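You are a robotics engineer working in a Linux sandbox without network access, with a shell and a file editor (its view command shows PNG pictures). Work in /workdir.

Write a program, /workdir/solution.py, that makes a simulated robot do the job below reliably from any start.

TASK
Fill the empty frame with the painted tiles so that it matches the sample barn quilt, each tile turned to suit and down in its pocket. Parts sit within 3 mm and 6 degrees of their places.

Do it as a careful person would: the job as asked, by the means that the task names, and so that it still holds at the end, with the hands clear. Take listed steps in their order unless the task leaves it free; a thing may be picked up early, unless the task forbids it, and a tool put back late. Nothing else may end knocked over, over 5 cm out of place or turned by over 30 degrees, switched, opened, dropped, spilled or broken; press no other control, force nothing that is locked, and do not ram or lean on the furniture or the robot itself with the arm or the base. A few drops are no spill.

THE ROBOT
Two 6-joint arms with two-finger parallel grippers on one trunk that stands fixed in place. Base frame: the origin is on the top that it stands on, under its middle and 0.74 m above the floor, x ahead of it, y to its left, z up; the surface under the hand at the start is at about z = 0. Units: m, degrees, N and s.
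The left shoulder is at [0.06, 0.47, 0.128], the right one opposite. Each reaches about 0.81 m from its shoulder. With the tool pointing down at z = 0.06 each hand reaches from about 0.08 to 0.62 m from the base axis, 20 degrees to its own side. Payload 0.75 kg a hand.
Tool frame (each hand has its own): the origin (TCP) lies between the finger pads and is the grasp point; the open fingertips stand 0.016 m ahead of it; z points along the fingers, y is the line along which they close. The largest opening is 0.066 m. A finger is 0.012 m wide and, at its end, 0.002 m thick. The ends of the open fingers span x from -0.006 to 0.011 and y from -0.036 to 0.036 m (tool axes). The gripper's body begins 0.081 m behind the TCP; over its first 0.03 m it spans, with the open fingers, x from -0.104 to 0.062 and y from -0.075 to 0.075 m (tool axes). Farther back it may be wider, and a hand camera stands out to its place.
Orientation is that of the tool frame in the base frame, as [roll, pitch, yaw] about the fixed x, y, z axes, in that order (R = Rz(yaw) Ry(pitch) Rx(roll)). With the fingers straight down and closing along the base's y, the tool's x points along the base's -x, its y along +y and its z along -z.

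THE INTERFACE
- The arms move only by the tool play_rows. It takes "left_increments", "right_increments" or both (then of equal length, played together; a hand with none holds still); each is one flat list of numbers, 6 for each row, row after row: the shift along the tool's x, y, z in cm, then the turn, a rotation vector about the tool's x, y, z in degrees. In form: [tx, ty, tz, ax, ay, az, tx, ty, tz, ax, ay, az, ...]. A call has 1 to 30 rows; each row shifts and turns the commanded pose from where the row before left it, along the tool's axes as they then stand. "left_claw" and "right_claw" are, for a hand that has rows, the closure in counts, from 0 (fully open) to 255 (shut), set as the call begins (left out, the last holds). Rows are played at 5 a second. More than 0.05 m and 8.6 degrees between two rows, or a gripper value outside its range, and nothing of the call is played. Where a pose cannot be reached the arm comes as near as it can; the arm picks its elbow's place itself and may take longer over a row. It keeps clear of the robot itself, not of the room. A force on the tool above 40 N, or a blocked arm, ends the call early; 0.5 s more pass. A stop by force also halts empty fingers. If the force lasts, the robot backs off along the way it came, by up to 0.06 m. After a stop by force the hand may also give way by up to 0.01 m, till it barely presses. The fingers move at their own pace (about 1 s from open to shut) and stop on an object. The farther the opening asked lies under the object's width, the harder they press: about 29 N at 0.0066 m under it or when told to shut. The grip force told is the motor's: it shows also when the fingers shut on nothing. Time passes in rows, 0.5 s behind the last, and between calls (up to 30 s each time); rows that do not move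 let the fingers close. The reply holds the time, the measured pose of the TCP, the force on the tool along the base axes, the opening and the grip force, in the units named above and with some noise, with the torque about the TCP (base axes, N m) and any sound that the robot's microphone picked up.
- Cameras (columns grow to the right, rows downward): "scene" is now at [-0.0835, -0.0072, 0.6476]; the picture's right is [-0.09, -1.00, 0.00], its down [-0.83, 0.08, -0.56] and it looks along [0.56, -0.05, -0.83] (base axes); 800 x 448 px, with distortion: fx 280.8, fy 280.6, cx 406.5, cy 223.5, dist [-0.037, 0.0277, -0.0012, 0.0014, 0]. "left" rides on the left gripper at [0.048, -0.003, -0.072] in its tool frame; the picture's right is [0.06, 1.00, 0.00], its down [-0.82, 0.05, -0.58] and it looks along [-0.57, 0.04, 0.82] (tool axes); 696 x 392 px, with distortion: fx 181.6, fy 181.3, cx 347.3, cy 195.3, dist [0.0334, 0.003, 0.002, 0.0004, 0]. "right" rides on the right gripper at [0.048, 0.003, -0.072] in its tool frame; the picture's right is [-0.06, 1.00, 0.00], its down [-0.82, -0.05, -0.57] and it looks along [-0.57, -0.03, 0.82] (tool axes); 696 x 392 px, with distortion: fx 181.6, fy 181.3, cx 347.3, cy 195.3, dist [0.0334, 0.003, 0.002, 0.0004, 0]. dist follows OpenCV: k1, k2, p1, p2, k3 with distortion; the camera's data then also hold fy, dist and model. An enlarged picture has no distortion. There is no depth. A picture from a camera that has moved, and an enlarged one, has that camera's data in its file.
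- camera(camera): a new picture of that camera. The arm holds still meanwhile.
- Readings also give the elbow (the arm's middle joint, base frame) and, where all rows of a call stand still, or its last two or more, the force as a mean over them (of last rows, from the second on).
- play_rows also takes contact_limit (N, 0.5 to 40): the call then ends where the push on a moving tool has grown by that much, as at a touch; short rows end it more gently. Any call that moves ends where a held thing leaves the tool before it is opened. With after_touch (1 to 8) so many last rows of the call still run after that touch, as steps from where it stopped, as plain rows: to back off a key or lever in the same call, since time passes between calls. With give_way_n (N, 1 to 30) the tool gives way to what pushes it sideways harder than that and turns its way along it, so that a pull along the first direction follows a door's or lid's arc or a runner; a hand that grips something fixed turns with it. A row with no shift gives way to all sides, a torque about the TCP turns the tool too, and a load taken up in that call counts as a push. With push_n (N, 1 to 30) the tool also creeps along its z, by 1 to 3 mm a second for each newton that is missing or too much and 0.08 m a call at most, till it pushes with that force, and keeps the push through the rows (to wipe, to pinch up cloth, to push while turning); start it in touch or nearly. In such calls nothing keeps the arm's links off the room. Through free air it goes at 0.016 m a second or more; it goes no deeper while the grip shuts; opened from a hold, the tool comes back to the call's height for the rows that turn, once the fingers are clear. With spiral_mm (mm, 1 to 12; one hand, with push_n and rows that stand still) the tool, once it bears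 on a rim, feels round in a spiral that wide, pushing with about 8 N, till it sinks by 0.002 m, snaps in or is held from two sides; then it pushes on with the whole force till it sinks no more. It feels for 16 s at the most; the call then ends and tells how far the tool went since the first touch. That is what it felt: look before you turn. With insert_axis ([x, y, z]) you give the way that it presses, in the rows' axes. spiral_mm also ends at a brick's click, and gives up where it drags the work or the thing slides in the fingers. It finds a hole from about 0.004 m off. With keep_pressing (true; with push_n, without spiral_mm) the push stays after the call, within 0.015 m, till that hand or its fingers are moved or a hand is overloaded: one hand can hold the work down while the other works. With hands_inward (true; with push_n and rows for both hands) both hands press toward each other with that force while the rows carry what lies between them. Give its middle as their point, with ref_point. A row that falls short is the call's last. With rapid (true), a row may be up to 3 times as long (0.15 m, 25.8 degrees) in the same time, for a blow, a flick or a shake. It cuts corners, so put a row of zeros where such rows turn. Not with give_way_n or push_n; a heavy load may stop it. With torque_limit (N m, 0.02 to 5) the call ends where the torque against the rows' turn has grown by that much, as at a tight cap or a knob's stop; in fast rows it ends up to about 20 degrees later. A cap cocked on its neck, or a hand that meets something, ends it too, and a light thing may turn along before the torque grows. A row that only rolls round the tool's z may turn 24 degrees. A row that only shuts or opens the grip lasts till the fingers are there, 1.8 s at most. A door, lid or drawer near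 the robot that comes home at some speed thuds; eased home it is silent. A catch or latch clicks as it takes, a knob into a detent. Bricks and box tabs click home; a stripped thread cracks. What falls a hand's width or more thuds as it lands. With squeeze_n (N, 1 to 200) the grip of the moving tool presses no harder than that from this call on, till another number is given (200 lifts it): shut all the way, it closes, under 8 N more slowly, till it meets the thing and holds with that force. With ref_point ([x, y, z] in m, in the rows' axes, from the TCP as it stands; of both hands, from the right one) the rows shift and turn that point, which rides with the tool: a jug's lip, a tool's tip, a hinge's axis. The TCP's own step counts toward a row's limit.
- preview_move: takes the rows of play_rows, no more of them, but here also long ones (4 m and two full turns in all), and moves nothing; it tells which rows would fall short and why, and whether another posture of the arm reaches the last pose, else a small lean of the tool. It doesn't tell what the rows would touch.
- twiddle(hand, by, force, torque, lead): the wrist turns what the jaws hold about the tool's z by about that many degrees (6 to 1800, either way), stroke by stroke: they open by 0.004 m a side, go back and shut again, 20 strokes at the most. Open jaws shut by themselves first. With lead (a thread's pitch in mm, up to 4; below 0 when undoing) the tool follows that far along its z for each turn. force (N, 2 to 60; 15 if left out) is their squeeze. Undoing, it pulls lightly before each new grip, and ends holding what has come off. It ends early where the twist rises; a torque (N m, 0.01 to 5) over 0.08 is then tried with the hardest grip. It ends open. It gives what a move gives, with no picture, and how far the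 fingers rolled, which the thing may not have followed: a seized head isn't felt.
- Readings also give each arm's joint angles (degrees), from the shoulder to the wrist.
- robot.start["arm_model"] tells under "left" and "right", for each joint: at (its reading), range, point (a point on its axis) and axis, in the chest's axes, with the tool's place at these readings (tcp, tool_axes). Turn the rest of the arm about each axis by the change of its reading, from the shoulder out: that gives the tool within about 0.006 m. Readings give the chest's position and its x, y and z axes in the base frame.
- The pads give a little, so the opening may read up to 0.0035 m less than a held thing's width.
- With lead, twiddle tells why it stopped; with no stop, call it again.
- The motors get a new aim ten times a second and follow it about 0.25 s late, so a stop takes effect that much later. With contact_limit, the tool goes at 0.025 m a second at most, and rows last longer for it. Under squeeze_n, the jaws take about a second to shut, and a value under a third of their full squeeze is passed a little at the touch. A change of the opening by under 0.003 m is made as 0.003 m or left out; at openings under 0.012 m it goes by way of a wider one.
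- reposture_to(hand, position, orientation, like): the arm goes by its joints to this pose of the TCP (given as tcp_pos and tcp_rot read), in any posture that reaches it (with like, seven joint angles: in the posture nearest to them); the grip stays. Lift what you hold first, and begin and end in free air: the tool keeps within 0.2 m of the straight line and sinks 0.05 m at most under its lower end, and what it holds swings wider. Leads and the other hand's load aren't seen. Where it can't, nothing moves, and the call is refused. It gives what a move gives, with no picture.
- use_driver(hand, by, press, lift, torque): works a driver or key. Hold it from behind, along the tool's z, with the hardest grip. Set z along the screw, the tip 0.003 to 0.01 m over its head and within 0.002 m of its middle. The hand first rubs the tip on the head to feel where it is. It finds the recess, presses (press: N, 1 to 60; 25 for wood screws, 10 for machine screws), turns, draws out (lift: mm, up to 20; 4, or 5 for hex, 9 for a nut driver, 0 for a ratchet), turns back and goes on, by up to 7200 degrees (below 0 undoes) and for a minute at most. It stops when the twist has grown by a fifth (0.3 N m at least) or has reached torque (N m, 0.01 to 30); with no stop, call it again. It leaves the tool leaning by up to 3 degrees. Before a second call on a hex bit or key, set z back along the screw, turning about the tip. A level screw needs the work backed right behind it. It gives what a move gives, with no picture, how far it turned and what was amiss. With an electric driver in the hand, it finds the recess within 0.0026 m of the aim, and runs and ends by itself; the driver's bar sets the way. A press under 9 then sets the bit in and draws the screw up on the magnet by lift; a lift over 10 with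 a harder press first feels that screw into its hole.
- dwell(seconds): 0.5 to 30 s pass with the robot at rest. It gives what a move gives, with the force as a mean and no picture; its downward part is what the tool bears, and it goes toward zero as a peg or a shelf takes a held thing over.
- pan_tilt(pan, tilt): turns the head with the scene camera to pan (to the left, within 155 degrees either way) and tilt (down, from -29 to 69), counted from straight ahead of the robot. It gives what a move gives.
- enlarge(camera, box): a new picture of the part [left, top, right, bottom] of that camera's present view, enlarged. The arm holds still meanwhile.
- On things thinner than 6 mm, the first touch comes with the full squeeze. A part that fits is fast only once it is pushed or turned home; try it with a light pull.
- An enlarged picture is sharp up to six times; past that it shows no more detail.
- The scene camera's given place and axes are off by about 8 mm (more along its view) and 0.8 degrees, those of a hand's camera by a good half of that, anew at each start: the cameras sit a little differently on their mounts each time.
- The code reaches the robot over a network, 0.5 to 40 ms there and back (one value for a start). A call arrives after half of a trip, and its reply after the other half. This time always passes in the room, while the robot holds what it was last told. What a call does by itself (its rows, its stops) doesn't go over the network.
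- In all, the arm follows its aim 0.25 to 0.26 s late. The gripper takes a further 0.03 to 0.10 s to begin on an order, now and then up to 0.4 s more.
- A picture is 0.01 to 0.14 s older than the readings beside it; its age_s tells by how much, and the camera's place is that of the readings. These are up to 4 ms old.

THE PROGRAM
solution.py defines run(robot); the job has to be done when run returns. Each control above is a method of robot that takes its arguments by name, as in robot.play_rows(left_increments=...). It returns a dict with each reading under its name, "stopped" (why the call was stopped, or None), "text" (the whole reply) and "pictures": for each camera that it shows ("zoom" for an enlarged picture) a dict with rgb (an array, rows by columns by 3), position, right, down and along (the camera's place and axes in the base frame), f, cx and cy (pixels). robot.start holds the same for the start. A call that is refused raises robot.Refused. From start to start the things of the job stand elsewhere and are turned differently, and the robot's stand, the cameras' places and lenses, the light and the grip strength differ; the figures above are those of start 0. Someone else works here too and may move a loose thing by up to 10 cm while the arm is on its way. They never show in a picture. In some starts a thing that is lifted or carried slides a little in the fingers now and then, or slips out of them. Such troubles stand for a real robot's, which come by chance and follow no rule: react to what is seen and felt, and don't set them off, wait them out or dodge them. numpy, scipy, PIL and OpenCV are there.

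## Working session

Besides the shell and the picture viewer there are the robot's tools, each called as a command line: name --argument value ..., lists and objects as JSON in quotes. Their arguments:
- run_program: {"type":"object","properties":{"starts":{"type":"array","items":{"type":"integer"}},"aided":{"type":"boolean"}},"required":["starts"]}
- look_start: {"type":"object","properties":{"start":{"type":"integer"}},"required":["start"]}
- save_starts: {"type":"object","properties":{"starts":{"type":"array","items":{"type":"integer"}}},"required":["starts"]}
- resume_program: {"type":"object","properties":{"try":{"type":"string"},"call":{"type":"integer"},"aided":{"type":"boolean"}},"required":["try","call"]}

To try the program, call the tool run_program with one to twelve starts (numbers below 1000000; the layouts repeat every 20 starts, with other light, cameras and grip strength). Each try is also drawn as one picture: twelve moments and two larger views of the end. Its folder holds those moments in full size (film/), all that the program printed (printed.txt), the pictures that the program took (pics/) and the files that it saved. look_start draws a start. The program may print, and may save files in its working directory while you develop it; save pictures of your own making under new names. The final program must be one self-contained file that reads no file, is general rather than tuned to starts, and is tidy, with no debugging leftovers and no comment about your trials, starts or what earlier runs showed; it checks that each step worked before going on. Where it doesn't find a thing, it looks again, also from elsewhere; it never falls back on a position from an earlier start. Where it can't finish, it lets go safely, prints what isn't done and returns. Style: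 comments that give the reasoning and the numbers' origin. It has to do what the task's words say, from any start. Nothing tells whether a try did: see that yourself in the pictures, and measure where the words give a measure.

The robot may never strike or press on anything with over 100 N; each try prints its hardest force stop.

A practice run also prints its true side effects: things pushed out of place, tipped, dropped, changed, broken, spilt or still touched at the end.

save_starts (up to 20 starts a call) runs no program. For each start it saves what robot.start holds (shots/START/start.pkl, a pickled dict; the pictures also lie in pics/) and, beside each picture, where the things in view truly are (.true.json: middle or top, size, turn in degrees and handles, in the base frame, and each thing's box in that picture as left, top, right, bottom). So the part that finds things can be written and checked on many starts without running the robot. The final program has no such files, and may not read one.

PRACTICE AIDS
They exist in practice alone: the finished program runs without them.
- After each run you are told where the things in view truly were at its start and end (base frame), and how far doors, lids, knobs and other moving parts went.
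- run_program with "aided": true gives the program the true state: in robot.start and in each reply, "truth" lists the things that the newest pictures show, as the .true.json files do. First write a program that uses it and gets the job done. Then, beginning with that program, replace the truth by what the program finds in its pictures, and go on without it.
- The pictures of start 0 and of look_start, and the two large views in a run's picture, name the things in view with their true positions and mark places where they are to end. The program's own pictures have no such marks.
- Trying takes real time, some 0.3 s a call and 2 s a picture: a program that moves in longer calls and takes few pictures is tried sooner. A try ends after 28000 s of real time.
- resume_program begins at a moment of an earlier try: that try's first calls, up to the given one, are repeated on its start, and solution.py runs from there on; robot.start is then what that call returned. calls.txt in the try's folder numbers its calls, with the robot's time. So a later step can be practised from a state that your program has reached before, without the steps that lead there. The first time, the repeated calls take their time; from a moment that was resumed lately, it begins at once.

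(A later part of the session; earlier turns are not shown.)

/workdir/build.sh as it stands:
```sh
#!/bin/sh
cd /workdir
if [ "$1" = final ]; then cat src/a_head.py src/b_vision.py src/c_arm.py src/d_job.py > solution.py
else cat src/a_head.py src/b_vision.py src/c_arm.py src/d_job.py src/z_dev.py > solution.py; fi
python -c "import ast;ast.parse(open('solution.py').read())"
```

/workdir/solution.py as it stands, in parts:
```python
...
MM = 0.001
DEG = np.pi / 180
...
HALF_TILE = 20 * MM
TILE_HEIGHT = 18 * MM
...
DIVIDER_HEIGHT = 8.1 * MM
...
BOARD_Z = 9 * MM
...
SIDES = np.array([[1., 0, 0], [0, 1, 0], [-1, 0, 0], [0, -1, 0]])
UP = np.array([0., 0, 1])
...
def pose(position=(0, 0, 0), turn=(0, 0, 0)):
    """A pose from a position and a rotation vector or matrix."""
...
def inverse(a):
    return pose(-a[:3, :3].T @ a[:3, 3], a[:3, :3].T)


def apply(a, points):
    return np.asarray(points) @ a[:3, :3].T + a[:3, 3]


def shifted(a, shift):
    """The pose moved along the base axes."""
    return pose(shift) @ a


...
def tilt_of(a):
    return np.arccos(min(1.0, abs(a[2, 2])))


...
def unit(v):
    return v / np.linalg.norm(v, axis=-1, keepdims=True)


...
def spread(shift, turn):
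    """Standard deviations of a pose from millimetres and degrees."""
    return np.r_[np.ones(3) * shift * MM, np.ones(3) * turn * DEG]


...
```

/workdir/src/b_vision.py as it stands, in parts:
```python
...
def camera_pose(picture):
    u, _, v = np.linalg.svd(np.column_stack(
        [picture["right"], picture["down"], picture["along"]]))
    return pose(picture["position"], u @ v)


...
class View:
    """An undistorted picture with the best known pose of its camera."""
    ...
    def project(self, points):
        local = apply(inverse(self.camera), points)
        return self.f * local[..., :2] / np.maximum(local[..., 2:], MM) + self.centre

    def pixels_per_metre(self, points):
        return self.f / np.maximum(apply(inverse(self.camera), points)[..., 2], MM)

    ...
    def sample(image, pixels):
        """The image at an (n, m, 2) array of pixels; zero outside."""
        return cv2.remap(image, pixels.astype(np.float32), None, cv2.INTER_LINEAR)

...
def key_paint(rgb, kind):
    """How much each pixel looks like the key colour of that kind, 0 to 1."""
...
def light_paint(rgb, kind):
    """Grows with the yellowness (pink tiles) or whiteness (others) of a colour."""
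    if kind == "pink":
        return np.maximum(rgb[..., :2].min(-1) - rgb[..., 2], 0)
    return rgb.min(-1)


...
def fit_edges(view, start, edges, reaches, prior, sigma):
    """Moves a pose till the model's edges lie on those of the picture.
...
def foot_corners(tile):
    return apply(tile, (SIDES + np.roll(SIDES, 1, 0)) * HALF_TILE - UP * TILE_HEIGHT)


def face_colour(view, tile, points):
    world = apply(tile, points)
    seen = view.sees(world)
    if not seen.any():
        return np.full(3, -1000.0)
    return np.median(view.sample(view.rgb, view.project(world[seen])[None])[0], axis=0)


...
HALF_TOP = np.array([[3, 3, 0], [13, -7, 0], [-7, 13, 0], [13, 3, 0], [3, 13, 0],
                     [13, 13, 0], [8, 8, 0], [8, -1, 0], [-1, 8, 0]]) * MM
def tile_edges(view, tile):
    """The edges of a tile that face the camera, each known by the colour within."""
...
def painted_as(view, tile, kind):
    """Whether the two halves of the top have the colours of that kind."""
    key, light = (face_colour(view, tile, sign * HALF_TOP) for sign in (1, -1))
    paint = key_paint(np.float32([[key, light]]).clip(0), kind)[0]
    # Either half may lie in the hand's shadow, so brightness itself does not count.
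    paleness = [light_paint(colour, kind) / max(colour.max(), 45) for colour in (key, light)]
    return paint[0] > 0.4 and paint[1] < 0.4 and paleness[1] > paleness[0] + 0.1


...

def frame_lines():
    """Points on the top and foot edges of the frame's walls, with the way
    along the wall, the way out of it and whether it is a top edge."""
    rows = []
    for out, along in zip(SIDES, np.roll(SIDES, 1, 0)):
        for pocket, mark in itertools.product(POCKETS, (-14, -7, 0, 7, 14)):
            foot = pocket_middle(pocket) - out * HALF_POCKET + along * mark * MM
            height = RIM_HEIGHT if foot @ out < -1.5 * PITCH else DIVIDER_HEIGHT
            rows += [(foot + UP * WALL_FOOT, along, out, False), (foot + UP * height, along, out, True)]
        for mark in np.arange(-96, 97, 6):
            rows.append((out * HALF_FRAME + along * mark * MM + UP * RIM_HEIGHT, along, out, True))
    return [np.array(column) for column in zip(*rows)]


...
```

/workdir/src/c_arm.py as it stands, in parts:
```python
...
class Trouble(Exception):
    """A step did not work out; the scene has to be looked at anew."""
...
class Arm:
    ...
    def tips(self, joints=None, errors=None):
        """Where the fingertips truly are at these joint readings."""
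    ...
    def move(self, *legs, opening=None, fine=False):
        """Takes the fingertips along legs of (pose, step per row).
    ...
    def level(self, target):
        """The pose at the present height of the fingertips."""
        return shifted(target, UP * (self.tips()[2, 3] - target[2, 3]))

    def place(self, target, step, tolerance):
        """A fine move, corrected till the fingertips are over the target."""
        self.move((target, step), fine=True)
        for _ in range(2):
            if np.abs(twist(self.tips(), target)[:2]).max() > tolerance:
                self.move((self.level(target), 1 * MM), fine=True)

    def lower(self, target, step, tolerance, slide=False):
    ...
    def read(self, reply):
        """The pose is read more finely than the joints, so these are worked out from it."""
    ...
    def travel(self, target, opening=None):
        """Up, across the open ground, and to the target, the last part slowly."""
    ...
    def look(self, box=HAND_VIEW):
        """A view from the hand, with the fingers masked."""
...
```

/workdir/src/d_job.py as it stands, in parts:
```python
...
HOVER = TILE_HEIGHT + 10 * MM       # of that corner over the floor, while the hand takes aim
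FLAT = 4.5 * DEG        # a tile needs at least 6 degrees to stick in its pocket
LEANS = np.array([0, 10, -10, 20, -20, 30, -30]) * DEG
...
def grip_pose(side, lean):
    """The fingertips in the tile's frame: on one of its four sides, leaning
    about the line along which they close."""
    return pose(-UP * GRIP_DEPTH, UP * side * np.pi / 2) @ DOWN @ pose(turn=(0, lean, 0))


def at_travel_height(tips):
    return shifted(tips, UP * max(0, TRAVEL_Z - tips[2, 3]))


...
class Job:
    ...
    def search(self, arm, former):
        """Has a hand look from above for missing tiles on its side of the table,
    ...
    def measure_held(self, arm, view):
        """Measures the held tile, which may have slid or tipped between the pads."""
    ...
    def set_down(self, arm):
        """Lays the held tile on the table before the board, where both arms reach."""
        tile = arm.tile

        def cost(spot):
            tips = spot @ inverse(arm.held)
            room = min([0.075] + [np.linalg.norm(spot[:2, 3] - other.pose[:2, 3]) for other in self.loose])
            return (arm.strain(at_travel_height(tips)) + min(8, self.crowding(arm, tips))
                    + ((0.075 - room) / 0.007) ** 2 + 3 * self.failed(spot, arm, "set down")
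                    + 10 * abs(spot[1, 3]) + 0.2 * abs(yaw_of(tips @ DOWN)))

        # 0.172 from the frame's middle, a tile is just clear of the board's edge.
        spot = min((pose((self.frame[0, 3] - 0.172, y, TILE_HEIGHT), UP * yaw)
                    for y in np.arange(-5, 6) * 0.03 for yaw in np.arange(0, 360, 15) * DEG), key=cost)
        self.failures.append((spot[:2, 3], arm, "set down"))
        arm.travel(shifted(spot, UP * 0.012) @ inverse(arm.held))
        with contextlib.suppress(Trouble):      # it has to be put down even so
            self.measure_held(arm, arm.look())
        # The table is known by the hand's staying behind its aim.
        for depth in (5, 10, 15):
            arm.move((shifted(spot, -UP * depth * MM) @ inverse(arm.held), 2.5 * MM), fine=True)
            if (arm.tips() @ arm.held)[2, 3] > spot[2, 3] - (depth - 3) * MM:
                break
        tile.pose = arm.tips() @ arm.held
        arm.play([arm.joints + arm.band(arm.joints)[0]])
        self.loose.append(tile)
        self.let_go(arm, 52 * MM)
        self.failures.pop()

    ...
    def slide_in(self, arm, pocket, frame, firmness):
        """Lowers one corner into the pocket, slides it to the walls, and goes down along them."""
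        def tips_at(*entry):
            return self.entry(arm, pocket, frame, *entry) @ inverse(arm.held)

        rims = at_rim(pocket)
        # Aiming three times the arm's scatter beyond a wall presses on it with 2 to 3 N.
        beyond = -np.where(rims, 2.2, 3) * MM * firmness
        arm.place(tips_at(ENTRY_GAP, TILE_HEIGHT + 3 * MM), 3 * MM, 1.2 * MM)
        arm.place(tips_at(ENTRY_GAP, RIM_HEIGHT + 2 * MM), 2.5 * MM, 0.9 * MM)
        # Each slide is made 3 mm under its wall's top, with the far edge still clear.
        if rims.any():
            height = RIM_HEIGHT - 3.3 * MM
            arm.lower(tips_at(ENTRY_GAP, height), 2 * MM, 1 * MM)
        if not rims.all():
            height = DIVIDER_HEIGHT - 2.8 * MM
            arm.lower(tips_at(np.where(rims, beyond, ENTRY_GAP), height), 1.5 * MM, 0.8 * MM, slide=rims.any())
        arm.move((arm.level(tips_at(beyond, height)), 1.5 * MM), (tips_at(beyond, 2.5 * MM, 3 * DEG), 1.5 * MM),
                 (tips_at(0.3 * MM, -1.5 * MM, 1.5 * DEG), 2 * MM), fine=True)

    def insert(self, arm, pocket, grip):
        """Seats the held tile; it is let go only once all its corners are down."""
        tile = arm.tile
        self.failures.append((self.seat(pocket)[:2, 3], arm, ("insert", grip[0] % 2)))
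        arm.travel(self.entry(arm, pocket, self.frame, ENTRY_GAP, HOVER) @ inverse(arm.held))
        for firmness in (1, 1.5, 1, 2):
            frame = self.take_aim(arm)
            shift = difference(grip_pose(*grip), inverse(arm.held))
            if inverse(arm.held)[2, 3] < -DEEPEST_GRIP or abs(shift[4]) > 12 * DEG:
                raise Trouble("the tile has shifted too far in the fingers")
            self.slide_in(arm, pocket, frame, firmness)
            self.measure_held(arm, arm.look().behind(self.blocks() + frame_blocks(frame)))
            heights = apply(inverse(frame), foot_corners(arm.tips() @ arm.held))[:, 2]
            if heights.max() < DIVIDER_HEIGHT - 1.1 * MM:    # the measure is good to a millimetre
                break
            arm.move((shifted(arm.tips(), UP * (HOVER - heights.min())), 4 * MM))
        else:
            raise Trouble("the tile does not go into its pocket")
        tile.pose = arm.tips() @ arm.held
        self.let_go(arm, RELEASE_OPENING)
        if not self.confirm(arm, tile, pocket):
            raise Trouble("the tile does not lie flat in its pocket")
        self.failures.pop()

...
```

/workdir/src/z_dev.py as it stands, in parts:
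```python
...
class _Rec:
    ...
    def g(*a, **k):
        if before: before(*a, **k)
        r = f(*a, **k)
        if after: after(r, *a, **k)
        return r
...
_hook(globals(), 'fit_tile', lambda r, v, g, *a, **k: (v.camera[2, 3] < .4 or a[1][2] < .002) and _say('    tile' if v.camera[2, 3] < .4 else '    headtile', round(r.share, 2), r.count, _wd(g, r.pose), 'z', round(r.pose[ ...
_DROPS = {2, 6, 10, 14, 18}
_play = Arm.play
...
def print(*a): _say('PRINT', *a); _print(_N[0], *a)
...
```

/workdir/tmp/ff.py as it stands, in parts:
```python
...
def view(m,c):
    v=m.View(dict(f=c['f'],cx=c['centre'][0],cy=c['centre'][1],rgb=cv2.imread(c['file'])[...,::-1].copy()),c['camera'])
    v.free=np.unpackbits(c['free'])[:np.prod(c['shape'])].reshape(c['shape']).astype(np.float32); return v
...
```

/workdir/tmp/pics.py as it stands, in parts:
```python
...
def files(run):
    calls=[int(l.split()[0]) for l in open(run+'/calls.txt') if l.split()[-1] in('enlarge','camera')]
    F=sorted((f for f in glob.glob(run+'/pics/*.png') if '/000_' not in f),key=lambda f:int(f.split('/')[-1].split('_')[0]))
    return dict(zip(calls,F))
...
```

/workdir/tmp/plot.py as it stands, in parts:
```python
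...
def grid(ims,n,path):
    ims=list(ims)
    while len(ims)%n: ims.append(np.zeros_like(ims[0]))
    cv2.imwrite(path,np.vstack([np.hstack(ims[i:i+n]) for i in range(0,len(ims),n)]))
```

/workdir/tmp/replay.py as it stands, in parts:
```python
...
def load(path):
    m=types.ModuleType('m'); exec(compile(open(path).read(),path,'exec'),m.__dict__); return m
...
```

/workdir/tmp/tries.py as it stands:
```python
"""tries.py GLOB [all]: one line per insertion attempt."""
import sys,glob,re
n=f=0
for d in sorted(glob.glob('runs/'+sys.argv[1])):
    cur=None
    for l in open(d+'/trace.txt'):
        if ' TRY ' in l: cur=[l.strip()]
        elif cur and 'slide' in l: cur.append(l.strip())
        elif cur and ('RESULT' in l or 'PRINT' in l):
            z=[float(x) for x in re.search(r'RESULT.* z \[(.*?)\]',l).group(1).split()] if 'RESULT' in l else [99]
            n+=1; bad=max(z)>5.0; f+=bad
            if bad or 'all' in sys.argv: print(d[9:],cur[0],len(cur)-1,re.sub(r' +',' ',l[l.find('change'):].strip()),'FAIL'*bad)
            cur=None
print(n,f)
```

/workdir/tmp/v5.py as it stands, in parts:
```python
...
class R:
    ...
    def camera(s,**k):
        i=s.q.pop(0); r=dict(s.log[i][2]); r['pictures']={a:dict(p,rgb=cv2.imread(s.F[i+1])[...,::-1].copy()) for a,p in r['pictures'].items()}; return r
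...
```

```bash
cd /workdir && OMP_NUM_THREADS=1 python tmp/tries.py '015_*' all | python -c "
import sys,re,numpy as np
z=[];
for l in sys.stdin:
    m=re.search(r' z \[(.*?)\]',l)
    if m: z.append([float(x) for x in m.group(1).split()])
z=np.array(z)
print(np.percentile(z.max(1),[5,25,50,75,90,95]).round(1),np.percentile(z.min(1),[5,25,50,75,90,95]).round(1))
"; grep -h -B1 -A6 "RESULT" runs/015_start48/trace.txt | cut -c1-170 | head -50
```

```text
[1.4 2.1 2.7 3.5 4.5 6.6] [-0.4  0.   0.3  0.7  2.1  3.8]
51     tile 0.95 40 [-0.2 -0.1 -0.1  0.3 -0.4 -0. ] z 33.8
51   held [ 0.9 -0.3 -4.1] change [ 0.1  0.2  0.   0.4 -0.3 -0. ] RESULT gap [0.1 0.3] far [1.  0.7] z [0.  0.6 0.7 1.3] yaw 0.0
52   claw 43 43.0 0.1 [373.9  -5.6  28.1]
53   move r [374.  -6.  56.] err [ 0.4  0.3  1.3  0.3 -0.1  0. ] el 54 F [5.2, 6.0, -2.0] gap 43.0  2
54     tile 1.0 52 [-0.1 -0.  -0.1  0.2  0.   0.2] z 33.3
54 CONFIRM True
54 PICK right blue [ 469. -123.   27.] tilt 1 2 10 t 114.7
55   move r [ 469. -123.   70.] err [ 0.9  0.5  2.7  0.1 -0.  -0.5] el 65 F [-6.2, -6.2, -0.8] gap 55.9  4
--
109     tile 0.95 38 [ 0.  -0.   0.1 -0.  -0.1 -0.1] z 34.5
109   held [ 2.2 -0.3 -5.6] change [ 0.   0.  -0.1  0.   0.1  0.1] RESULT gap [0.5 0.3] far [0.6 0.7] z [0.5 1.5 1.8 2.9] yaw 0.0
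110   claw 43 43.0 0.1 [372.9 -51.1  28.5]
111   move r [373. -51.  57.] err [ 0.3 -0.8 -0.4 -0.1  0.2 -0.3] el 64 F [1.1, 0.9, -3.5] gap 43.0  2
112     tile 1.0 52 [-0.3 -0.5 -0.1  0.2  0.6  0. ] z 33.0
112 CONFIRM True
112 PICK right teal [ 321. -234.   24.] tilt 1 1 0 t 242.7
113   move r [ 321. -234.   70.] err [-1.7  1.8  0.1  0.1 -0.   0.2] el 111 F [5.5, 4.8, -0.7] gap 55.9  3
--
131     tile 1.0 43 [-0.  -0.  -0.  -0.1 -0.   0. ] z 34.2
131   held [ 0.4 -0.3 -5.9] change [-0.  -0.   0.  -0.  -0.1 -0. ] RESULT gap [0.2 0.4] far [0.8 0.6] z [0.2 1.5 1.4 2.7] yaw 0.1
132   claw 43 43.0 0.4 [374.7 -93.2  28. ]
133   move r [375. -93.  56.] err [ 0.3  0.4 -0.2  0.2 -0.2 -0.1] el 76 F [0.6, 1.4, -3.9] gap 43.0  2
134     tile 1.0 52 [ 0.3  0.5 -0.1 -0.4  0.2  0.1] z 32.9
134 CONFIRM True
134 PICK right red [ 271. -452.   22.] tilt 1 0 0 t 282.1
135   move r [ 271. -452.   70.] err [-0.6  0.3  1.2  0.  -0.1 -0.1] el 137 F [5.3, 0.6, -0.2] gap 55.9  4
--
160     tile 0.98 41 [-0.   0.  -0.  -1.5 -0.1 -0.1] z 33.6
160   held [ 1.2 -0.4 -6.5] change [ 0.  -0.   0.  -0.1 -1.5  0.1] RESULT gap [ 0.7 -0.6] far [0.5 1.5] z [0.  1.1 0.1 1.1] yaw -0.2
161   claw 43 43.0 0.1 [ 372.6 -140.    27.1]
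162   move r [ 373. -140.   55.] err [ 0.5 -1.   0.1 -0.1 -0.2 -0.1] el 87 F [2.1, 1.4, -4.1] gap 43.0  2
163     tile 1.0 52 [ 0.2 -0.1 -0.3 -0.2 -0.3  0.1] z 33.0
163 CONFIRM True
163 PICK left teal [260. 204.  23.] tilt 1 1 0 t 336.0
164   move r [ 330. -420.  240.] err [-0.7  0.9  2.2 -0.1 -0.6  0.2] el 99 F [2.5, 0.4, -1.5] gap 43.0  3
--
198     tile 0.95 38 [0.  0.4 0.4 0.2 0.1 0.2] z 34.0
198   held [ 0.2  0.  -7.5] change [ 0.3  0.  -0.4  0.1  0.2 -0.2] RESULT gap [ 0.  -0.1] far [0.9 1.2] z [0.2 1.  1.  1.8] yaw 0.1
199   claw 43 42.7 0.0 [327.6  -8.2  26.9]
200   move l [328.  -8.  55.] err [ 0.8  1.7  0.3  0.1  0.  -0.3] el 66 F [0.6, -1.3, -4.4] gap 43.0  2
201     tile 1.0 52 [-0.5 -0.4  0.6  0.3  0.1  0.1] z 33.2
201 CONFIRM True
201 PICK left pink [436. 341.  20.] tilt 17 0 -10 t 409.7
202   move l [436. 339.  70.] err [-0.2 -0.   1.7  0.1 -0.3 -0.1] el 113 F [-6.3, 0.8, -0.1] gap 55.9  4
--
215     tile 0.95 39 [ 0.   0.3  0.2 -1.3 -0.6  0.3] z 35.3
215   held [ 0.8  0.1 -6.3] change [ 0.3  0.  -0.3 -0.7 -1.3 -0.2] RESULT gap [0.3 0.4] far [0.7 0.7] z [0.6 1.9 2.4 3.7] yaw 0.2
216   claw 43 42.7 0.1 [328.7 -52.   28.4]
217   move l [329. -52.  56.] err [ 0.2 -0.3  2.   0.1 -0.1 -0.2] el 48 F [1.4, -2.6, -3.2] gap 43.0  2
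218     tile 0.96 52 [-0.5 -0.2  0.3  0.   0.3 -0. ] z 33.3
```

```bash
cd /workdir && cp -r src src_015 && cat tmp/v5.py tmp/pics.py tmp/ov2.py tmp/replay.py; python - <<'E'
import glob,re,numpy as np
z=[]
for d in sorted(glob.glob('runs/01[45]_*')):
    k=0
    for l in open(d+'/trace.txt'):
        if ' TRY ' in l: k=1; continue
        if k and 'slide' in l:
            m=re.search(r' z \[(.*?)\].*err \[(.*?)\]',l)
            c=float(m.group(1).split()[0]); e=float(m.group(2).split()[2])
            if k<=2: z.append((e,c,d,l[:5]))
            k+=1
        elif 'held' in l: k=0
z.sort(reverse=True)
print(z[:14])
E
```

```text
"""Scene survey offline on recorded runs; v5.py RUN[:call] (the frame view is taken from the first one unless call is given)."""
import sys,json,glob,time; sys.path.insert(0,'tmp')
from replay import *
m=load('solution.py')
class R:
    def __init__(s,run,at):
        s.start,s.log=pickle.load(open(run+'/log.pkl','rb')); s.F=files(run); q=[i for i,l in enumerate(s.log) if l[1].get('camera')=='scene']
        s.q=q[:3]+([i for i in q if i>=at-1] if at else q[3:])
    def pan_tilt(s,**k): pass
    def camera(s,**k):
        i=s.q.pop(0); r=dict(s.log[i][2]); r['pictures']={a:dict(p,rgb=cv2.imread(s.F[i+1])[...,::-1].copy()) for a,p in r['pictures'].items()}; return r
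    enlarge=camera
for run in sys.argv[1:]:
    run,_,at=run.partition(':')
    j=m.Job(R(run,int(at or 0))); t=time.time(); j.find_frame_and_sample(); j.arms=[]
    sh=[]; f=m.fit_tile
    def g(*a): r=f(*a); sh.append(round(r.share,2)); return r
    m.fit_tile=g; j.survey(); m.fit_tile=f; print(m._OUT[-1]); print(sorted(sh),round(time.time()-t))
import sys,cv2,glob; sys.path.insert(0,'tmp')
from plot import grid
def files(run):
    calls=[int(l.split()[0]) for l in open(run+'/calls.txt') if l.split()[-1] in('enlarge','camera')]
    F=sorted((f for f in glob.glob(run+'/pics/*.png') if '/000_' not in f),key=lambda f:int(f.split('/')[-1].split('_')[0]))
    return dict(zip(calls,F))
if __name__=='__main__':
    ims=[];F=files(sys.argv[1])
    for i in sys.argv[2].split(','):
        im=cv2.resize(cv2.imread(F[int(i)]),(696,390)); cv2.putText(im,i,(5,20),0,.7,(0,255,0),2); ims.append(im)
    grid(ims,2,sys.argv[3] if len(sys.argv)>3 else 'tmp/a.png')
"""ov2.py RUN calls [new]: overlays of every edge fit's last round in those calls."""
import sys,cv2,numpy as np; sys.path.insert(0,'tmp')
from replay import *
from plot import grid
run=sys.argv[1]; calls=list(map(int,sys.argv[2].split(',')))
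m=load('solution.py' if 'new' in sys.argv else run+'/solution.py'); ims={}; Z=2
f=m.fit_edges
def g(view,start,edges,reaches,prior,sigma):
    r=f(view,start,edges,reaches,prior,sigma); n=m._N[0]
    if n in calls and r.share>0.5:
        im=ims.setdefault(n,cv2.resize(view.rgb[...,::-1].clip(0,255).astype(np.uint8),None,fx=Z,fy=Z,interpolation=cv2.INTER_CUBIC))
        p,a,i,rate=edges(view,r.pose); w=m.apply(r.pose,p); px=view.project(w); seen=view.sees(w)
        idx,pix,nor,_=m.locate_edges(view,r.pose,p,a,i,1.5*m.MM,rate)
        P=lambda q:tuple(((q+.5)*Z-.5).round().astype(int))
        for q in px[seen]: cv2.circle(im,P(q),2,(0,0,255),-1)
        for k,q in zip(idx,pix): cv2.circle(im,P(px[k]),2,(0,200,0),-1); cv2.line(im,P(px[k]),P(px[k]+5*(q-px[k])),(255,0,255),1)
        cv2.putText(im,str(n),(5,25),0,.8,(0,255,0),2)
    return r
m.fit_edges=g; replay(m,run,max(calls)+1)
grid([ims[c] for c in calls if c in ims],1,'tmp/a.png')
"""replay.py RUN [old]: feeds the recorded replies to the present (or that run's) program."""
import sys,pickle,cv2,numpy as np,types; sys.path.insert(0,'tmp')
from pics import files
class End(BaseException): pass
class Replay:
    class Refused(Exception): pass
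    def __init__(s,run,upto=10**9):
        s.start,s.log=pickle.load(open(run+'/log.pkl','rb')); s.F=files(run); s.n=0; s.upto=upto
    def __getattr__(s,name):
        def call(**kw):
            if s.n>=min(len(s.log),s.upto): raise End()
            n,k,r=s.log[s.n]; s.n+=1
            if n!=name or (name=='play_rows' and [a for a in k if 'incr' in a]!=[a for a in kw if 'incr' in a]): print('diverged at',s.n,n,name); raise End()
            r=dict(r); r['pictures']={a:dict(p,rgb=cv2.imread(s.F[s.n])[...,::-1].copy()) for a,p in r['pictures'].items()}
            return r
        return call
def load(path):
    m=types.ModuleType('m'); exec(compile(open(path).read(),path,'exec'),m.__dict__); return m
def replay(m,run,upto=10**9):
    try: m.run(Replay(run,upto))
    except End: pass
if __name__=='__main__':
    m=load(sys.argv[1]+'/solution.py' if 'old' in sys.argv else 'solution.py'); replay(m,sys.argv[1]); open('tmp/trace.txt','w').write('\n'.join(m._OUT))
[(23.1, 44.0, 'runs/015_start53', '484  '), (5.4, 26.4, 'runs/015_start48', '502  '), (4.4, 25.5, 'runs/014_start51', '288  '), (4.1, 25.1, 'runs/015_start44', '146  '), (4.1, 25.0, 'runs/014_start46', '222  '), (4.0, 24.8, 'runs/014_start35', '365  '), (3.9, 24.9, 'runs/014_start27', '101  '), (3.8, 17.3, 'runs/014_start42', '46   '), (3.6, 24.7, 'runs/015_start53', '115  '), (3.6, 24.3, 'runs/014_start51', '309  '), (3.4, 24.7, 'runs/015_start48', '210  '), (3.4, 24.4, 'runs/015_start40', '46   '), (3.3, 24.4, 'runs/015_start44', '389  '), (3.2, 16.6, 'runs/015_start47', '46   ')]
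```

```bash
cd /workdir && python - <<'E'
import re
def sub(path, old, new):
    s=open(path).read(); assert s.count(old)==1,(path,old,s.count(old)); open(path,'w').write(s.replace(old,new))
sub('src/b_vision.py','''    key, light = (face_colour(view, tile, sign * HALF_TOP) for sign in (1, -1))
    paint = key_paint(np.float32([[key, light]]).clip(0), kind)[0]
    # Either half may lie in the hand's shadow, so brightness itself does not count.
    paleness = [light_paint(colour, kind) / max(colour.max(), 45) for colour in (key, light)]
    return paint[0] > 0.4 and paint[1] < 0.4 and paleness[1] > paleness[0] + 0.1
''','''    halves = np.float32([face_colour(view, tile, sign * HALF_TOP) for sign in (1, -1)]).clip(0)
    # Either half may lie in the hand's shadow, so brightness itself does not count.
    brightness = halves.max(1)
    paint = key_paint((halves * np.clip(60 / (brightness + 1), 1, 2.5)[:, None])[None], kind)[0]
    paleness = light_paint(halves, kind) / np.maximum(brightness, 45)
    return paint[0] > 0.4 and paint[1] < 0.4 and paleness[1] > paleness[0] + 0.1
''')
sub('src/c_arm.py','''        self.move((target, step), fine=True)
        for _ in range(2):
''','''        self.move((target, step), fine=True)
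        if self.tips()[2, 3] - target[2, 3] > 9 * MM:     # in free air they lag by 5 mm at most
            raise Trouble(f"something is in the {self.side} hand's way")
        for _ in range(2):
''')
sub('src/d_job.py','''        arm.move((arm.level(tips_at(beyond, height)), 1.5 * MM), (tips_at(beyond, 2.5 * MM, 3 * DEG), 1.5 * MM),
                 (tips_at(0.3 * MM, -1.5 * MM, 1.5 * DEG), 2 * MM), fine=True)
''','''        # The push on the walls ends only at the floor, so that the far edge cannot catch.
        arm.move((arm.level(tips_at(beyond, height)), 1.5 * MM), (tips_at(beyond, 2.5 * MM, 3 * DEG), 1.5 * MM),
                 (tips_at(beyond, -1.5 * MM, 1.5 * DEG), 2 * MM), (tips_at(0.3 * MM, -1.5 * MM, 1.5 * DEG), 2 * MM),
                 fine=True)
''')
sub('src/d_job.py','''            if heights.max() < DIVIDER_HEIGHT - 1.1 * MM:    # the measure is good to a millimetre
''','''            if np.sort(heights)[-2] < CATCH_HEIGHT - 0.8 * MM:     # the lower end of the highest edge
''')
sub('src/d_job.py','''FLAT = 4.5 * DEG ''','''CATCH_HEIGHT = 6 * MM   # from here up to a divider's top, an edge of the tile can hang on it
FLAT = 4.5 * DEG ''')
sub('src/d_job.py','''def at_travel_height(tips):''','''def laying_grip(held):
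    """The fingertips, seen from where the held tile is to lie. The hand leans by 30 degrees
    at most; beyond that the tile is tipped on an edge, and settles flat as it is let go."""
    hand = inverse(held)
    tipped = pose(turn=max(0, tilt_of(hand) - 30 * DEG) * unit(np.cross(UP, hand[:3, 2]) + 1e-12))
    return shifted(tipped, -UP * (TILE_HEIGHT + foot_corners(tipped)[:, 2].min())) @ hand


def at_travel_height(tips):''')
sub('src/d_job.py','''            tips = spot @ inverse(arm.held)
            room''','''            tips = spot @ laying_grip(arm.held)
            room''')
sub('src/d_job.py','''        arm.travel(shifted(spot, UP * 0.012) @ inverse(arm.held))
        with contextlib.suppress(Trouble):      # it has to be put down even so
            self.measure_held(arm, arm.look())
        # The table is known by the hand's staying behind its aim.
        for depth in (5, 10, 15):
            arm.move((shifted(spot, -UP * depth * MM) @ inverse(arm.held), 2.5 * MM), fine=True)
            if (arm.tips() @ arm.held)[2, 3] > spot[2, 3] - (depth - 3) * MM:
                break
        tile.pose = arm.tips() @ arm.held
''','''        arm.travel(shifted(spot, UP * 0.012) @ laying_grip(arm.held))
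        with contextlib.suppress(Trouble):      # it has to be put down even so
            self.measure_held(arm, arm.look())
        # The table is known by the hand's staying behind its aim.
        for depth in (5, 10, 15):
            arm.move((shifted(spot, -UP * depth * MM) @ laying_grip(arm.held), 2.5 * MM), fine=True)
            tile.pose = arm.tips() @ inverse(laying_grip(arm.held))
            if tile.pose[2, 3] > spot[2, 3] - (depth - 3) * MM:
                break
''')
sub('src/z_dev.py','_DROPS = {2, 6, 10, 14, 18}','_DROPS = set()')
E
./build.sh; cat > tmp/t3.py <<'E'
import sys; sys.path.insert(0,'tmp')
from replay import *
m=load('solution.py')
for lean in (0,20,45,70,-45):
    held=m.inverse(m.grip_pose(1,lean*m.DEG)); g=m.laying_grip(held)
    print(lean, m.tilt_of(g)/m.DEG, m.tilt_of(g@held)/m.DEG, m.foot_corners(g@held)[:,2]*1000, g[:3,3]*1000)
E
python tmp/t3.py; python tmp/pics.py runs/015_start40 551,553,572,572
```

```text
0 0.0 0.0 [-18. -18. -18. -18.] [ 0.  0. -6.]
20 19.999999999999993 0.0 [-18. -18. -18. -18.] [-0. -0. -6.]
45 29.99999999999999 14.999999999999995 [-18.    -7.65  -7.65 -18.  ] [-0.    1.55 -1.23]
70 30.000000000000004 40.000000000000014 [-18.     7.71   7.71 -18.  ] [-0.    3.86  4.05]
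-45 29.99999999999999 14.999999999999995 [ -7.65 -18.   -18.    -7.65] [-0.   -1.55 -1.23]
```

View /workdir/tmp/a.png

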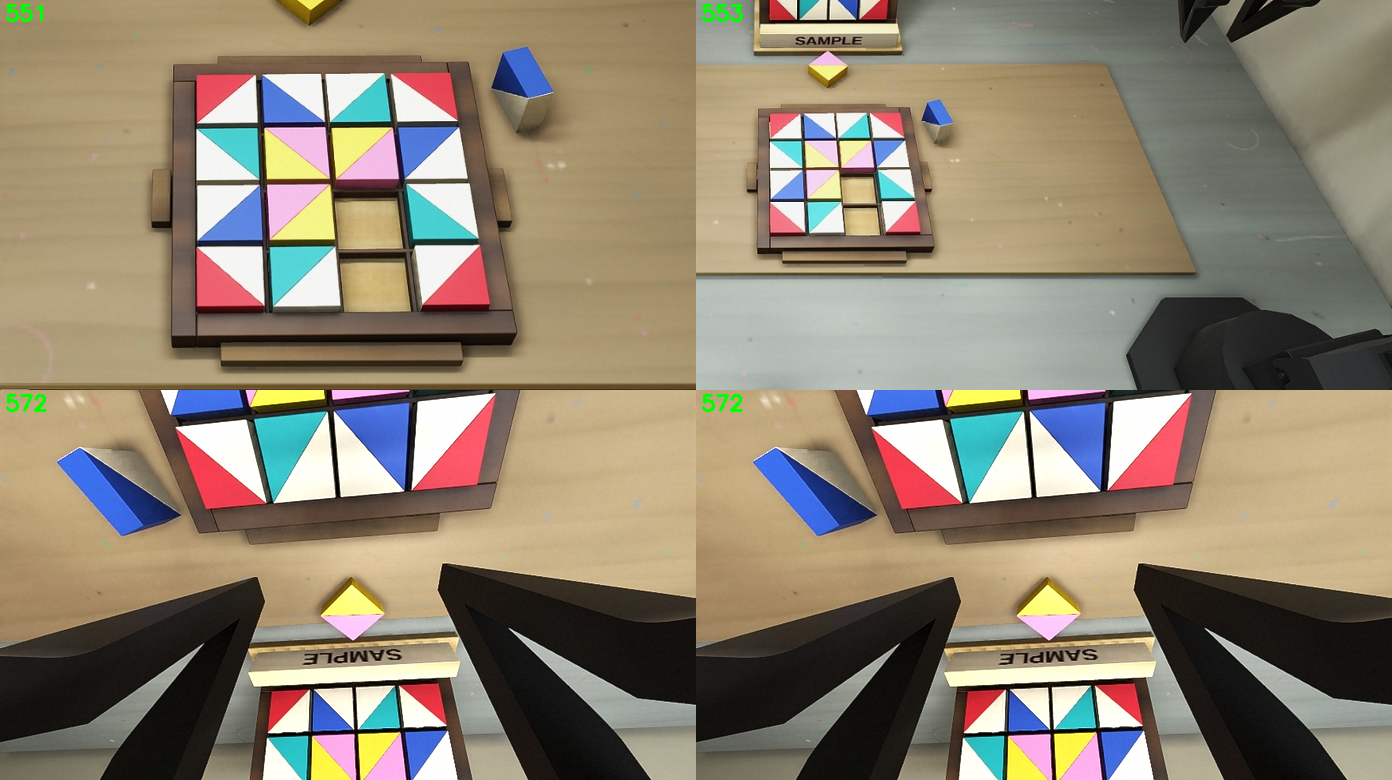

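```bash
cd /workdir && grep -n "survey\|PRINT\|DROP" runs/015_start54/trace.txt | cut -c1-200 | tail -22; awk '$1>=698 && $1<=740' runs/015_start54/calls.txt | grep -n "enlarge" ; awk '$1>=545 && $1<=585' runs/015_start40/calls.txt | grep "enlarge"; awk '$1>=440 && $1<=475' runs/015_start53/calls.txt | grep "enlarge"
```

```text
498:441 PRINT Looking again: injected drop
532:475 survey 8 7 b296,-4,33/12 p273,318,24/2 p195,233,25/1 r144,-1,23/1 t169,89,33/10 b393,-136,22/1 t506,-194,26/2
579:521 survey 8 7 p272,318,24/2 r144,-1,23/1 p195,233,25/1 t169,90,33/11 b145,-90,19/2 b393,-136,22/1 t506,-194,26/2
663:586 DROP [ 340. -107.   69.] 20 34
666:588 PRINT Looking again: injected drop
702:621 survey 11 4 r144,-1,23/1 t169,90,32/10 t327,-121,26/11 b393,-136,22/1
808:701 PRINT Looking again: no tile in reach for the empty pockets
845:734 survey 15 0 
846:734 PRINT Looking again: no tile in reach for the empty pockets
881:765 survey 15 0 
882:765 PRINT Looking again: no tile in reach for the empty pockets
918:796 survey 15 0 
919:796 PRINT Looking again: no tile in reach for the empty pockets
954:827 survey 15 0 
955:827 PRINT Looking again: no tile in reach for the empty pockets
991:858 survey 15 0 
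992:858 PRINT Looking again: no tile in reach for the empty pockets
1027:889 survey 15 0 
1028:889 PRINT Looking again: no tile in reach for the empty pockets
1063:920 survey 15 0 
1064:920 PRINT Looking again: no tile in reach for the empty pockets
1065:922 PRINT Not done: pockets (row, column) [(3, 3)].
1:698 1421.1 s enlarge
4:701 1424.8 s enlarge
9:706 1434.6 s enlarge
10:707 1436.9 s enlarge
11:708 1437.3 s enlarge
13:710 1441.2 s enlarge
15:712 1445.3 s enlarge
17:714 1448.8 s enlarge
19:716 1452.0 s enlarge
21:718 1454.9 s enlarge
23:720 1458.8 s enlarge
26:723 1465.5 s enlarge
28:725 1469.5 s enlarge
30:727 1473.0 s enlarge
32:729 1476.2 s enlarge
34:731 1479.8 s enlarge
36:733 1483.5 s enlarge
40:737 1489.9 s enlarge
41:738 1492.7 s enlarge
42:739 1493.1 s enlarge
546 1145.0 s enlarge
551 1154.4 s enlarge
552 1159.0 s enlarge
553 1159.6 s enlarge
555 1163.8 s enlarge
557 1168.0 s enlarge
559 1171.6 s enlarge
561 1174.7 s enlarge
563 1177.5 s enlarge
565 1181.5 s enlarge
568 1188.3 s enlarge
570 1192.1 s enlarge
572 1195.6 s enlarge
574 1199.6 s enlarge
576 1202.6 s enlarge
578 1206.4 s enlarge
582 1212.0 s enlarge
583 1216.7 s enlarge
584 1217.4 s enlarge
446 937.8 s enlarge
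447 940.2 s enlarge
448 941.8 s enlarge
450 946.3 s enlarge
452 950.3 s enlarge
454 954.0 s enlarge
456 957.2 s enlarge
458 960.6 s enlarge
460 964.7 s enlarge
463 971.4 s enlarge
465 975.2 s enlarge
467 978.7 s enlarge
469 981.9 s enlarge
471 985.4 s enlarge
473 989.1 s enlarge
```

```bash
cd /workdir && python tmp/pics.py runs/015_start53 446,456 tmp/m0.png && python tmp/pics.py runs/015_start54 706,707,708,716,727,729 tmp/m1.png && python -c "
import cv2,numpy as np
a=cv2.imread('tmp/m0.png');b=cv2.imread('tmp/m1.png');cv2.imwrite('tmp/a.png',np.vstack([a,b]))"
```

```text
(no output)
```

View /workdir/tmp/a.png

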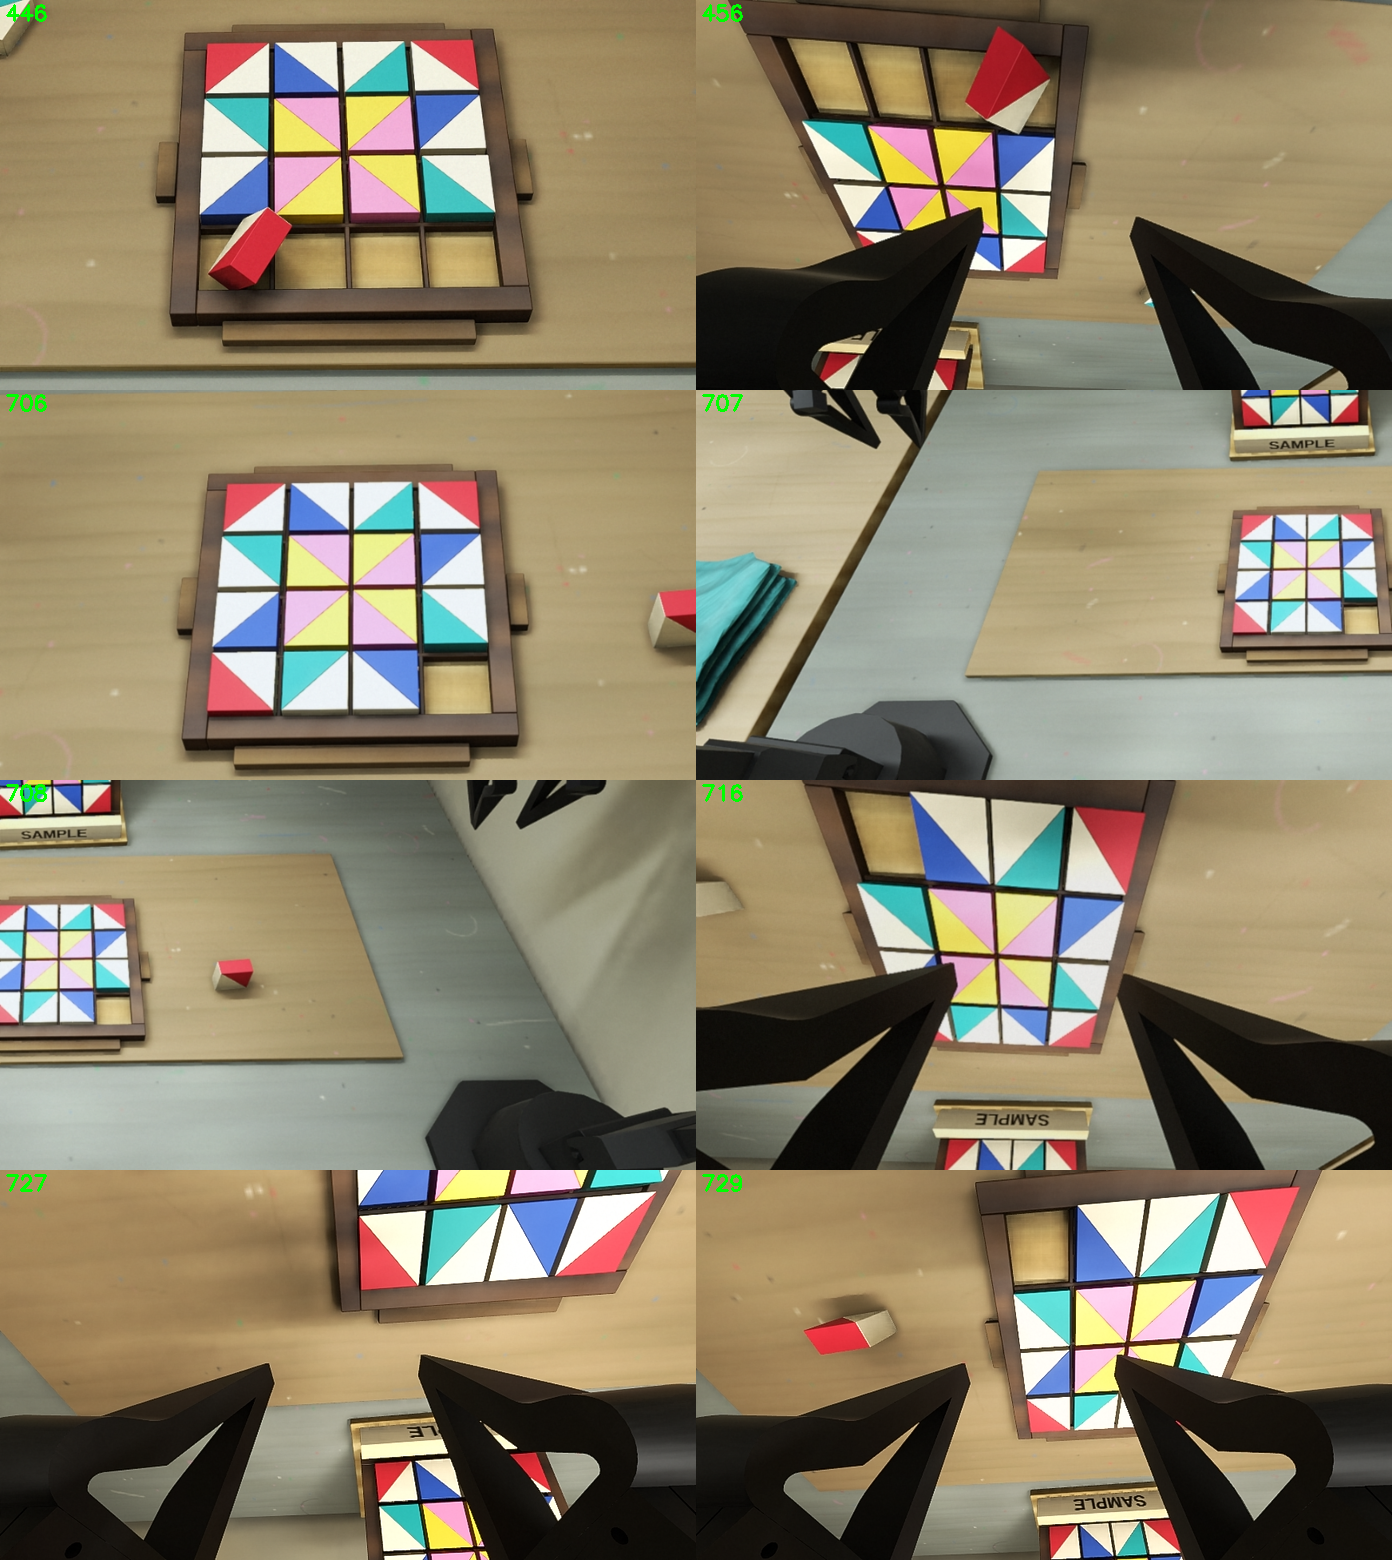

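```bash
cd /workdir && cat > tmp/sub.py <<'E'
def sub(path, old, new):
    s=open(path).read(); assert s.count(old)==1,(path,old,s.count(old)); open(path,'w').write(s.replace(old,new))
E
python - <<'E'
import sys; sys.path.insert(0,'tmp')
from sub import sub
sub('src/b_vision.py','''def frame_lines():''','''def key_patches(view, kind):
    """The patches of a key colour as (place, mask, area facing the camera),
    supposing that they are at the height of a tile that stands on edge."""
    eye = view.camera[:3, 3]
    mask = (key_paint(view.rgb, kind) * view.free > 0.5).astype(np.uint8)
    count, labels, sizes, centres = cv2.connectedComponentsWithStats(cv2.morphologyEx(mask, cv2.MORPH_OPEN, None))
    for label in range(1, count):
        ray = view.camera[:3, :3] @ np.r_[(centres[label] - view.centre) / view.f, 1]
        place = eye + ray * (BOARD_Z + HALF_TILE - eye[2]) / min(ray[2], -0.1)
        area = sizes[label, cv2.CC_STAT_AREA] / view.pixels_per_metre(place) ** 2 / np.linalg.norm(ray)
        if 100 * MM ** 2 < area < 2500 * MM ** 2:
            yield pose(place), np.float32(labels == label), area


def fit_upended(view, kind, place, mask, area):
    """The tile, turned any way, that shows this patch of its key colour.

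    The paint goes right through, so the face towards the camera counts as the
    top. Of turns some 8 degrees apart, those that best cover the patch compete.
    """
    marks = np.arange(-18, 19, 4)
    spots = [(x, y, 0, *UP) for x in marks for y in marks if x + y > 0]
    for mark, depth in itertools.product(marks, (2, 7, 11, 16)):
        spots += [(20, mark, -depth, *SIDES[0]), (mark, 20, -depth, *SIDES[1])]
    spots = np.array(spots)     # millimetres and normal; each stands for 18 square millimetres
    towards = unit(view.camera[:3, 3] - place[:3, 3])
    turns = Rotation.random(6000, 0).as_matrix()
    turns = turns[turns[:, :, 2] @ towards > 0.1]
    points = spots[:, :3] * MM @ turns.transpose(0, 2, 1)
    shown = np.maximum(towards @ turns @ spots[:, 3:].T, 0) * 18 * MM ** 2
    middles = place[:3, 3] - (points * shown[..., None]).sum(1) / shown.sum(1)[:, None]
    cover = (view.sample(mask, view.project(points + middles[:, None])) * shown).sum(1) / (shown.sum(1) + area)
    guesses = [pose(middles[k], turns[k]) for k in np.argsort(-cover)[:60]]
    fits = [fit_edges(view, guess, tile_edges, (4, 3, 2, 1.5, 1), guess, spread(10, 12)) for guess in guesses]
    return max(fits, key=lambda fit: fit.share * fit.count ** 0.5 * painted_as(view, fit.pose, kind))


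def frame_lines():''')
E
./build.sh; cat > tmp/u1.py <<'E'
"""u1.py RUN kind calls: upended detector on recorded pictures (stated camera pose)."""
import sys,time; sys.path.insert(0,'tmp')
from replay import *
from plot import grid
m=load('solution.py'); ims=[]
for spec in sys.argv[1:]:
    run,kind,xy,calls=spec.split(':'); run='runs/'+run; xy=np.array(eval(xy))/1000
    start,log=pickle.load(open(run+'/log.pkl','rb')); F=files(run)
    for c in map(int,calls.split(',')):
        p=dict(log[c-1][2]['pictures']['zoom'],rgb=cv2.imread(F[c])[...,::-1].copy()); v=m.View(p,m.camera_pose(p))
        for place,mask,area in m.key_patches(v,kind):
            if np.linalg.norm(place[:2,3]-xy)>0.045: continue
            t=time.time(); f=m.fit_upended(v,kind,place,mask,area)
            print(run,c,(place[:3,3]*1000).round(),round(area*1e6),'share',round(f.share,2),f.count,m.painted_as(v,f.pose,kind),'centre',(m.apply(f.pose,(0,0,-.009))*1000).round(),'normal',f.pose[:3,2].round(2),'x',f.pose[:3,0].round(2),round(time.time()-t,1))
            ctr=v.project(place[:3,3]); r=v.pixels_per_metre(place[:3,3])*0.05; Z=150/r
            im=cv2.warpAffine(p['rgb'][...,::-1],np.array([[Z,0,150-Z*ctr[0]],[0,Z,150-Z*ctr[1]]]),(300,300),flags=cv2.INTER_CUBIC)
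            pts=m.tile_edges(v,f.pose)[0]
            for q in v.project(m.apply(f.pose,pts)): cv2.circle(im,tuple(((q-ctr)*Z+150).round().astype(int)),2,(0,255,0),-1)
            cv2.putText(im,'%d %.2f'%(c,f.share),(5,20),0,.6,(0,0,0),2); ims.append(im)
grid(ims,5,'tmp/a.png')
E
OMP_NUM_THREADS=1 python tmp/u1.py 015_start40:blue:390,-190:551,553,570,572,574,576,578 015_start53:red:245,40:446,447,448,456,458,460,469,471 015_start54:red:300,-230:708,723,729,731,733
```

```text
runs/015_start40 551 [ 404. -219.   29.] 866 share 0.93 76 True centre [ 398. -220.   19.] normal [-0.28  0.96 -0.01] x [-0.    0.01  1.  ] 0.7
runs/015_start40 553 [ 404. -219.   29.] 847 share 0.88 72 True centre [ 399. -220.   19.] normal [-0.28  0.96 -0.01] x [-0.01  0.01  1.  ] 0.7
runs/015_start40 578 [ 396. -205.   29.] 661 share 0.61 50 True centre [ 391. -205.   17.] normal [ 0.3  -0.94 -0.14] x [0.95 0.3  0.06] 0.7
runs/015_start53 446 [269.  19.  29.] 1188 share 0.9 74 True centre [256.  20.  55.] normal [0.39 0.78 0.49] x [-0.86  0.5  -0.11] 0.7
runs/015_start53 447 [269.  19.  29.] 1210 share 0.71 58 True centre [267.  21.  36.] normal [0.37 0.78 0.5 ] x [-0.86  0.49 -0.14] 0.7
runs/015_start53 448 [269.  19.  29.] 1206 share 0.72 59 True centre [267.  22.  36.] normal [0.37 0.78 0.5 ] x [-0.86  0.49 -0.13] 0.7
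runs/015_start53 456 [253.  27.  29.] 1239 share 0.97 64 True centre [260.  31.  33.] normal [0.39 0.77 0.5 ] x [-0.84  0.52 -0.14] 0.7
runs/015_start53 458 [250.  21.  29.] 448 share 0.41 34 True centre [260.  28.  31.] normal [-0.98  0.14  0.11] x [-0.11 -0.   -0.99] 0.7
runs/015_start53 469 [249.  41.  29.] 996 share 0.82 67 True centre [258.  38.  33.] normal [0.4  0.75 0.52] x [-0.83  0.54 -0.15] 0.7
runs/015_start53 471 [257.  56.  29.] 533 share 0.63 52 True centre [263.  70.  28.] normal [ 0.88 -0.33  0.35] x [-0.38 -0.92  0.08] 0.7
runs/015_start54 708 [ 289. -197.   29.] 865 share 0.96 79 True centre [ 297. -196.    6.] normal [-1.  -0.1  0. ] x [ 0.1 -1.  -0. ] 0.7
```

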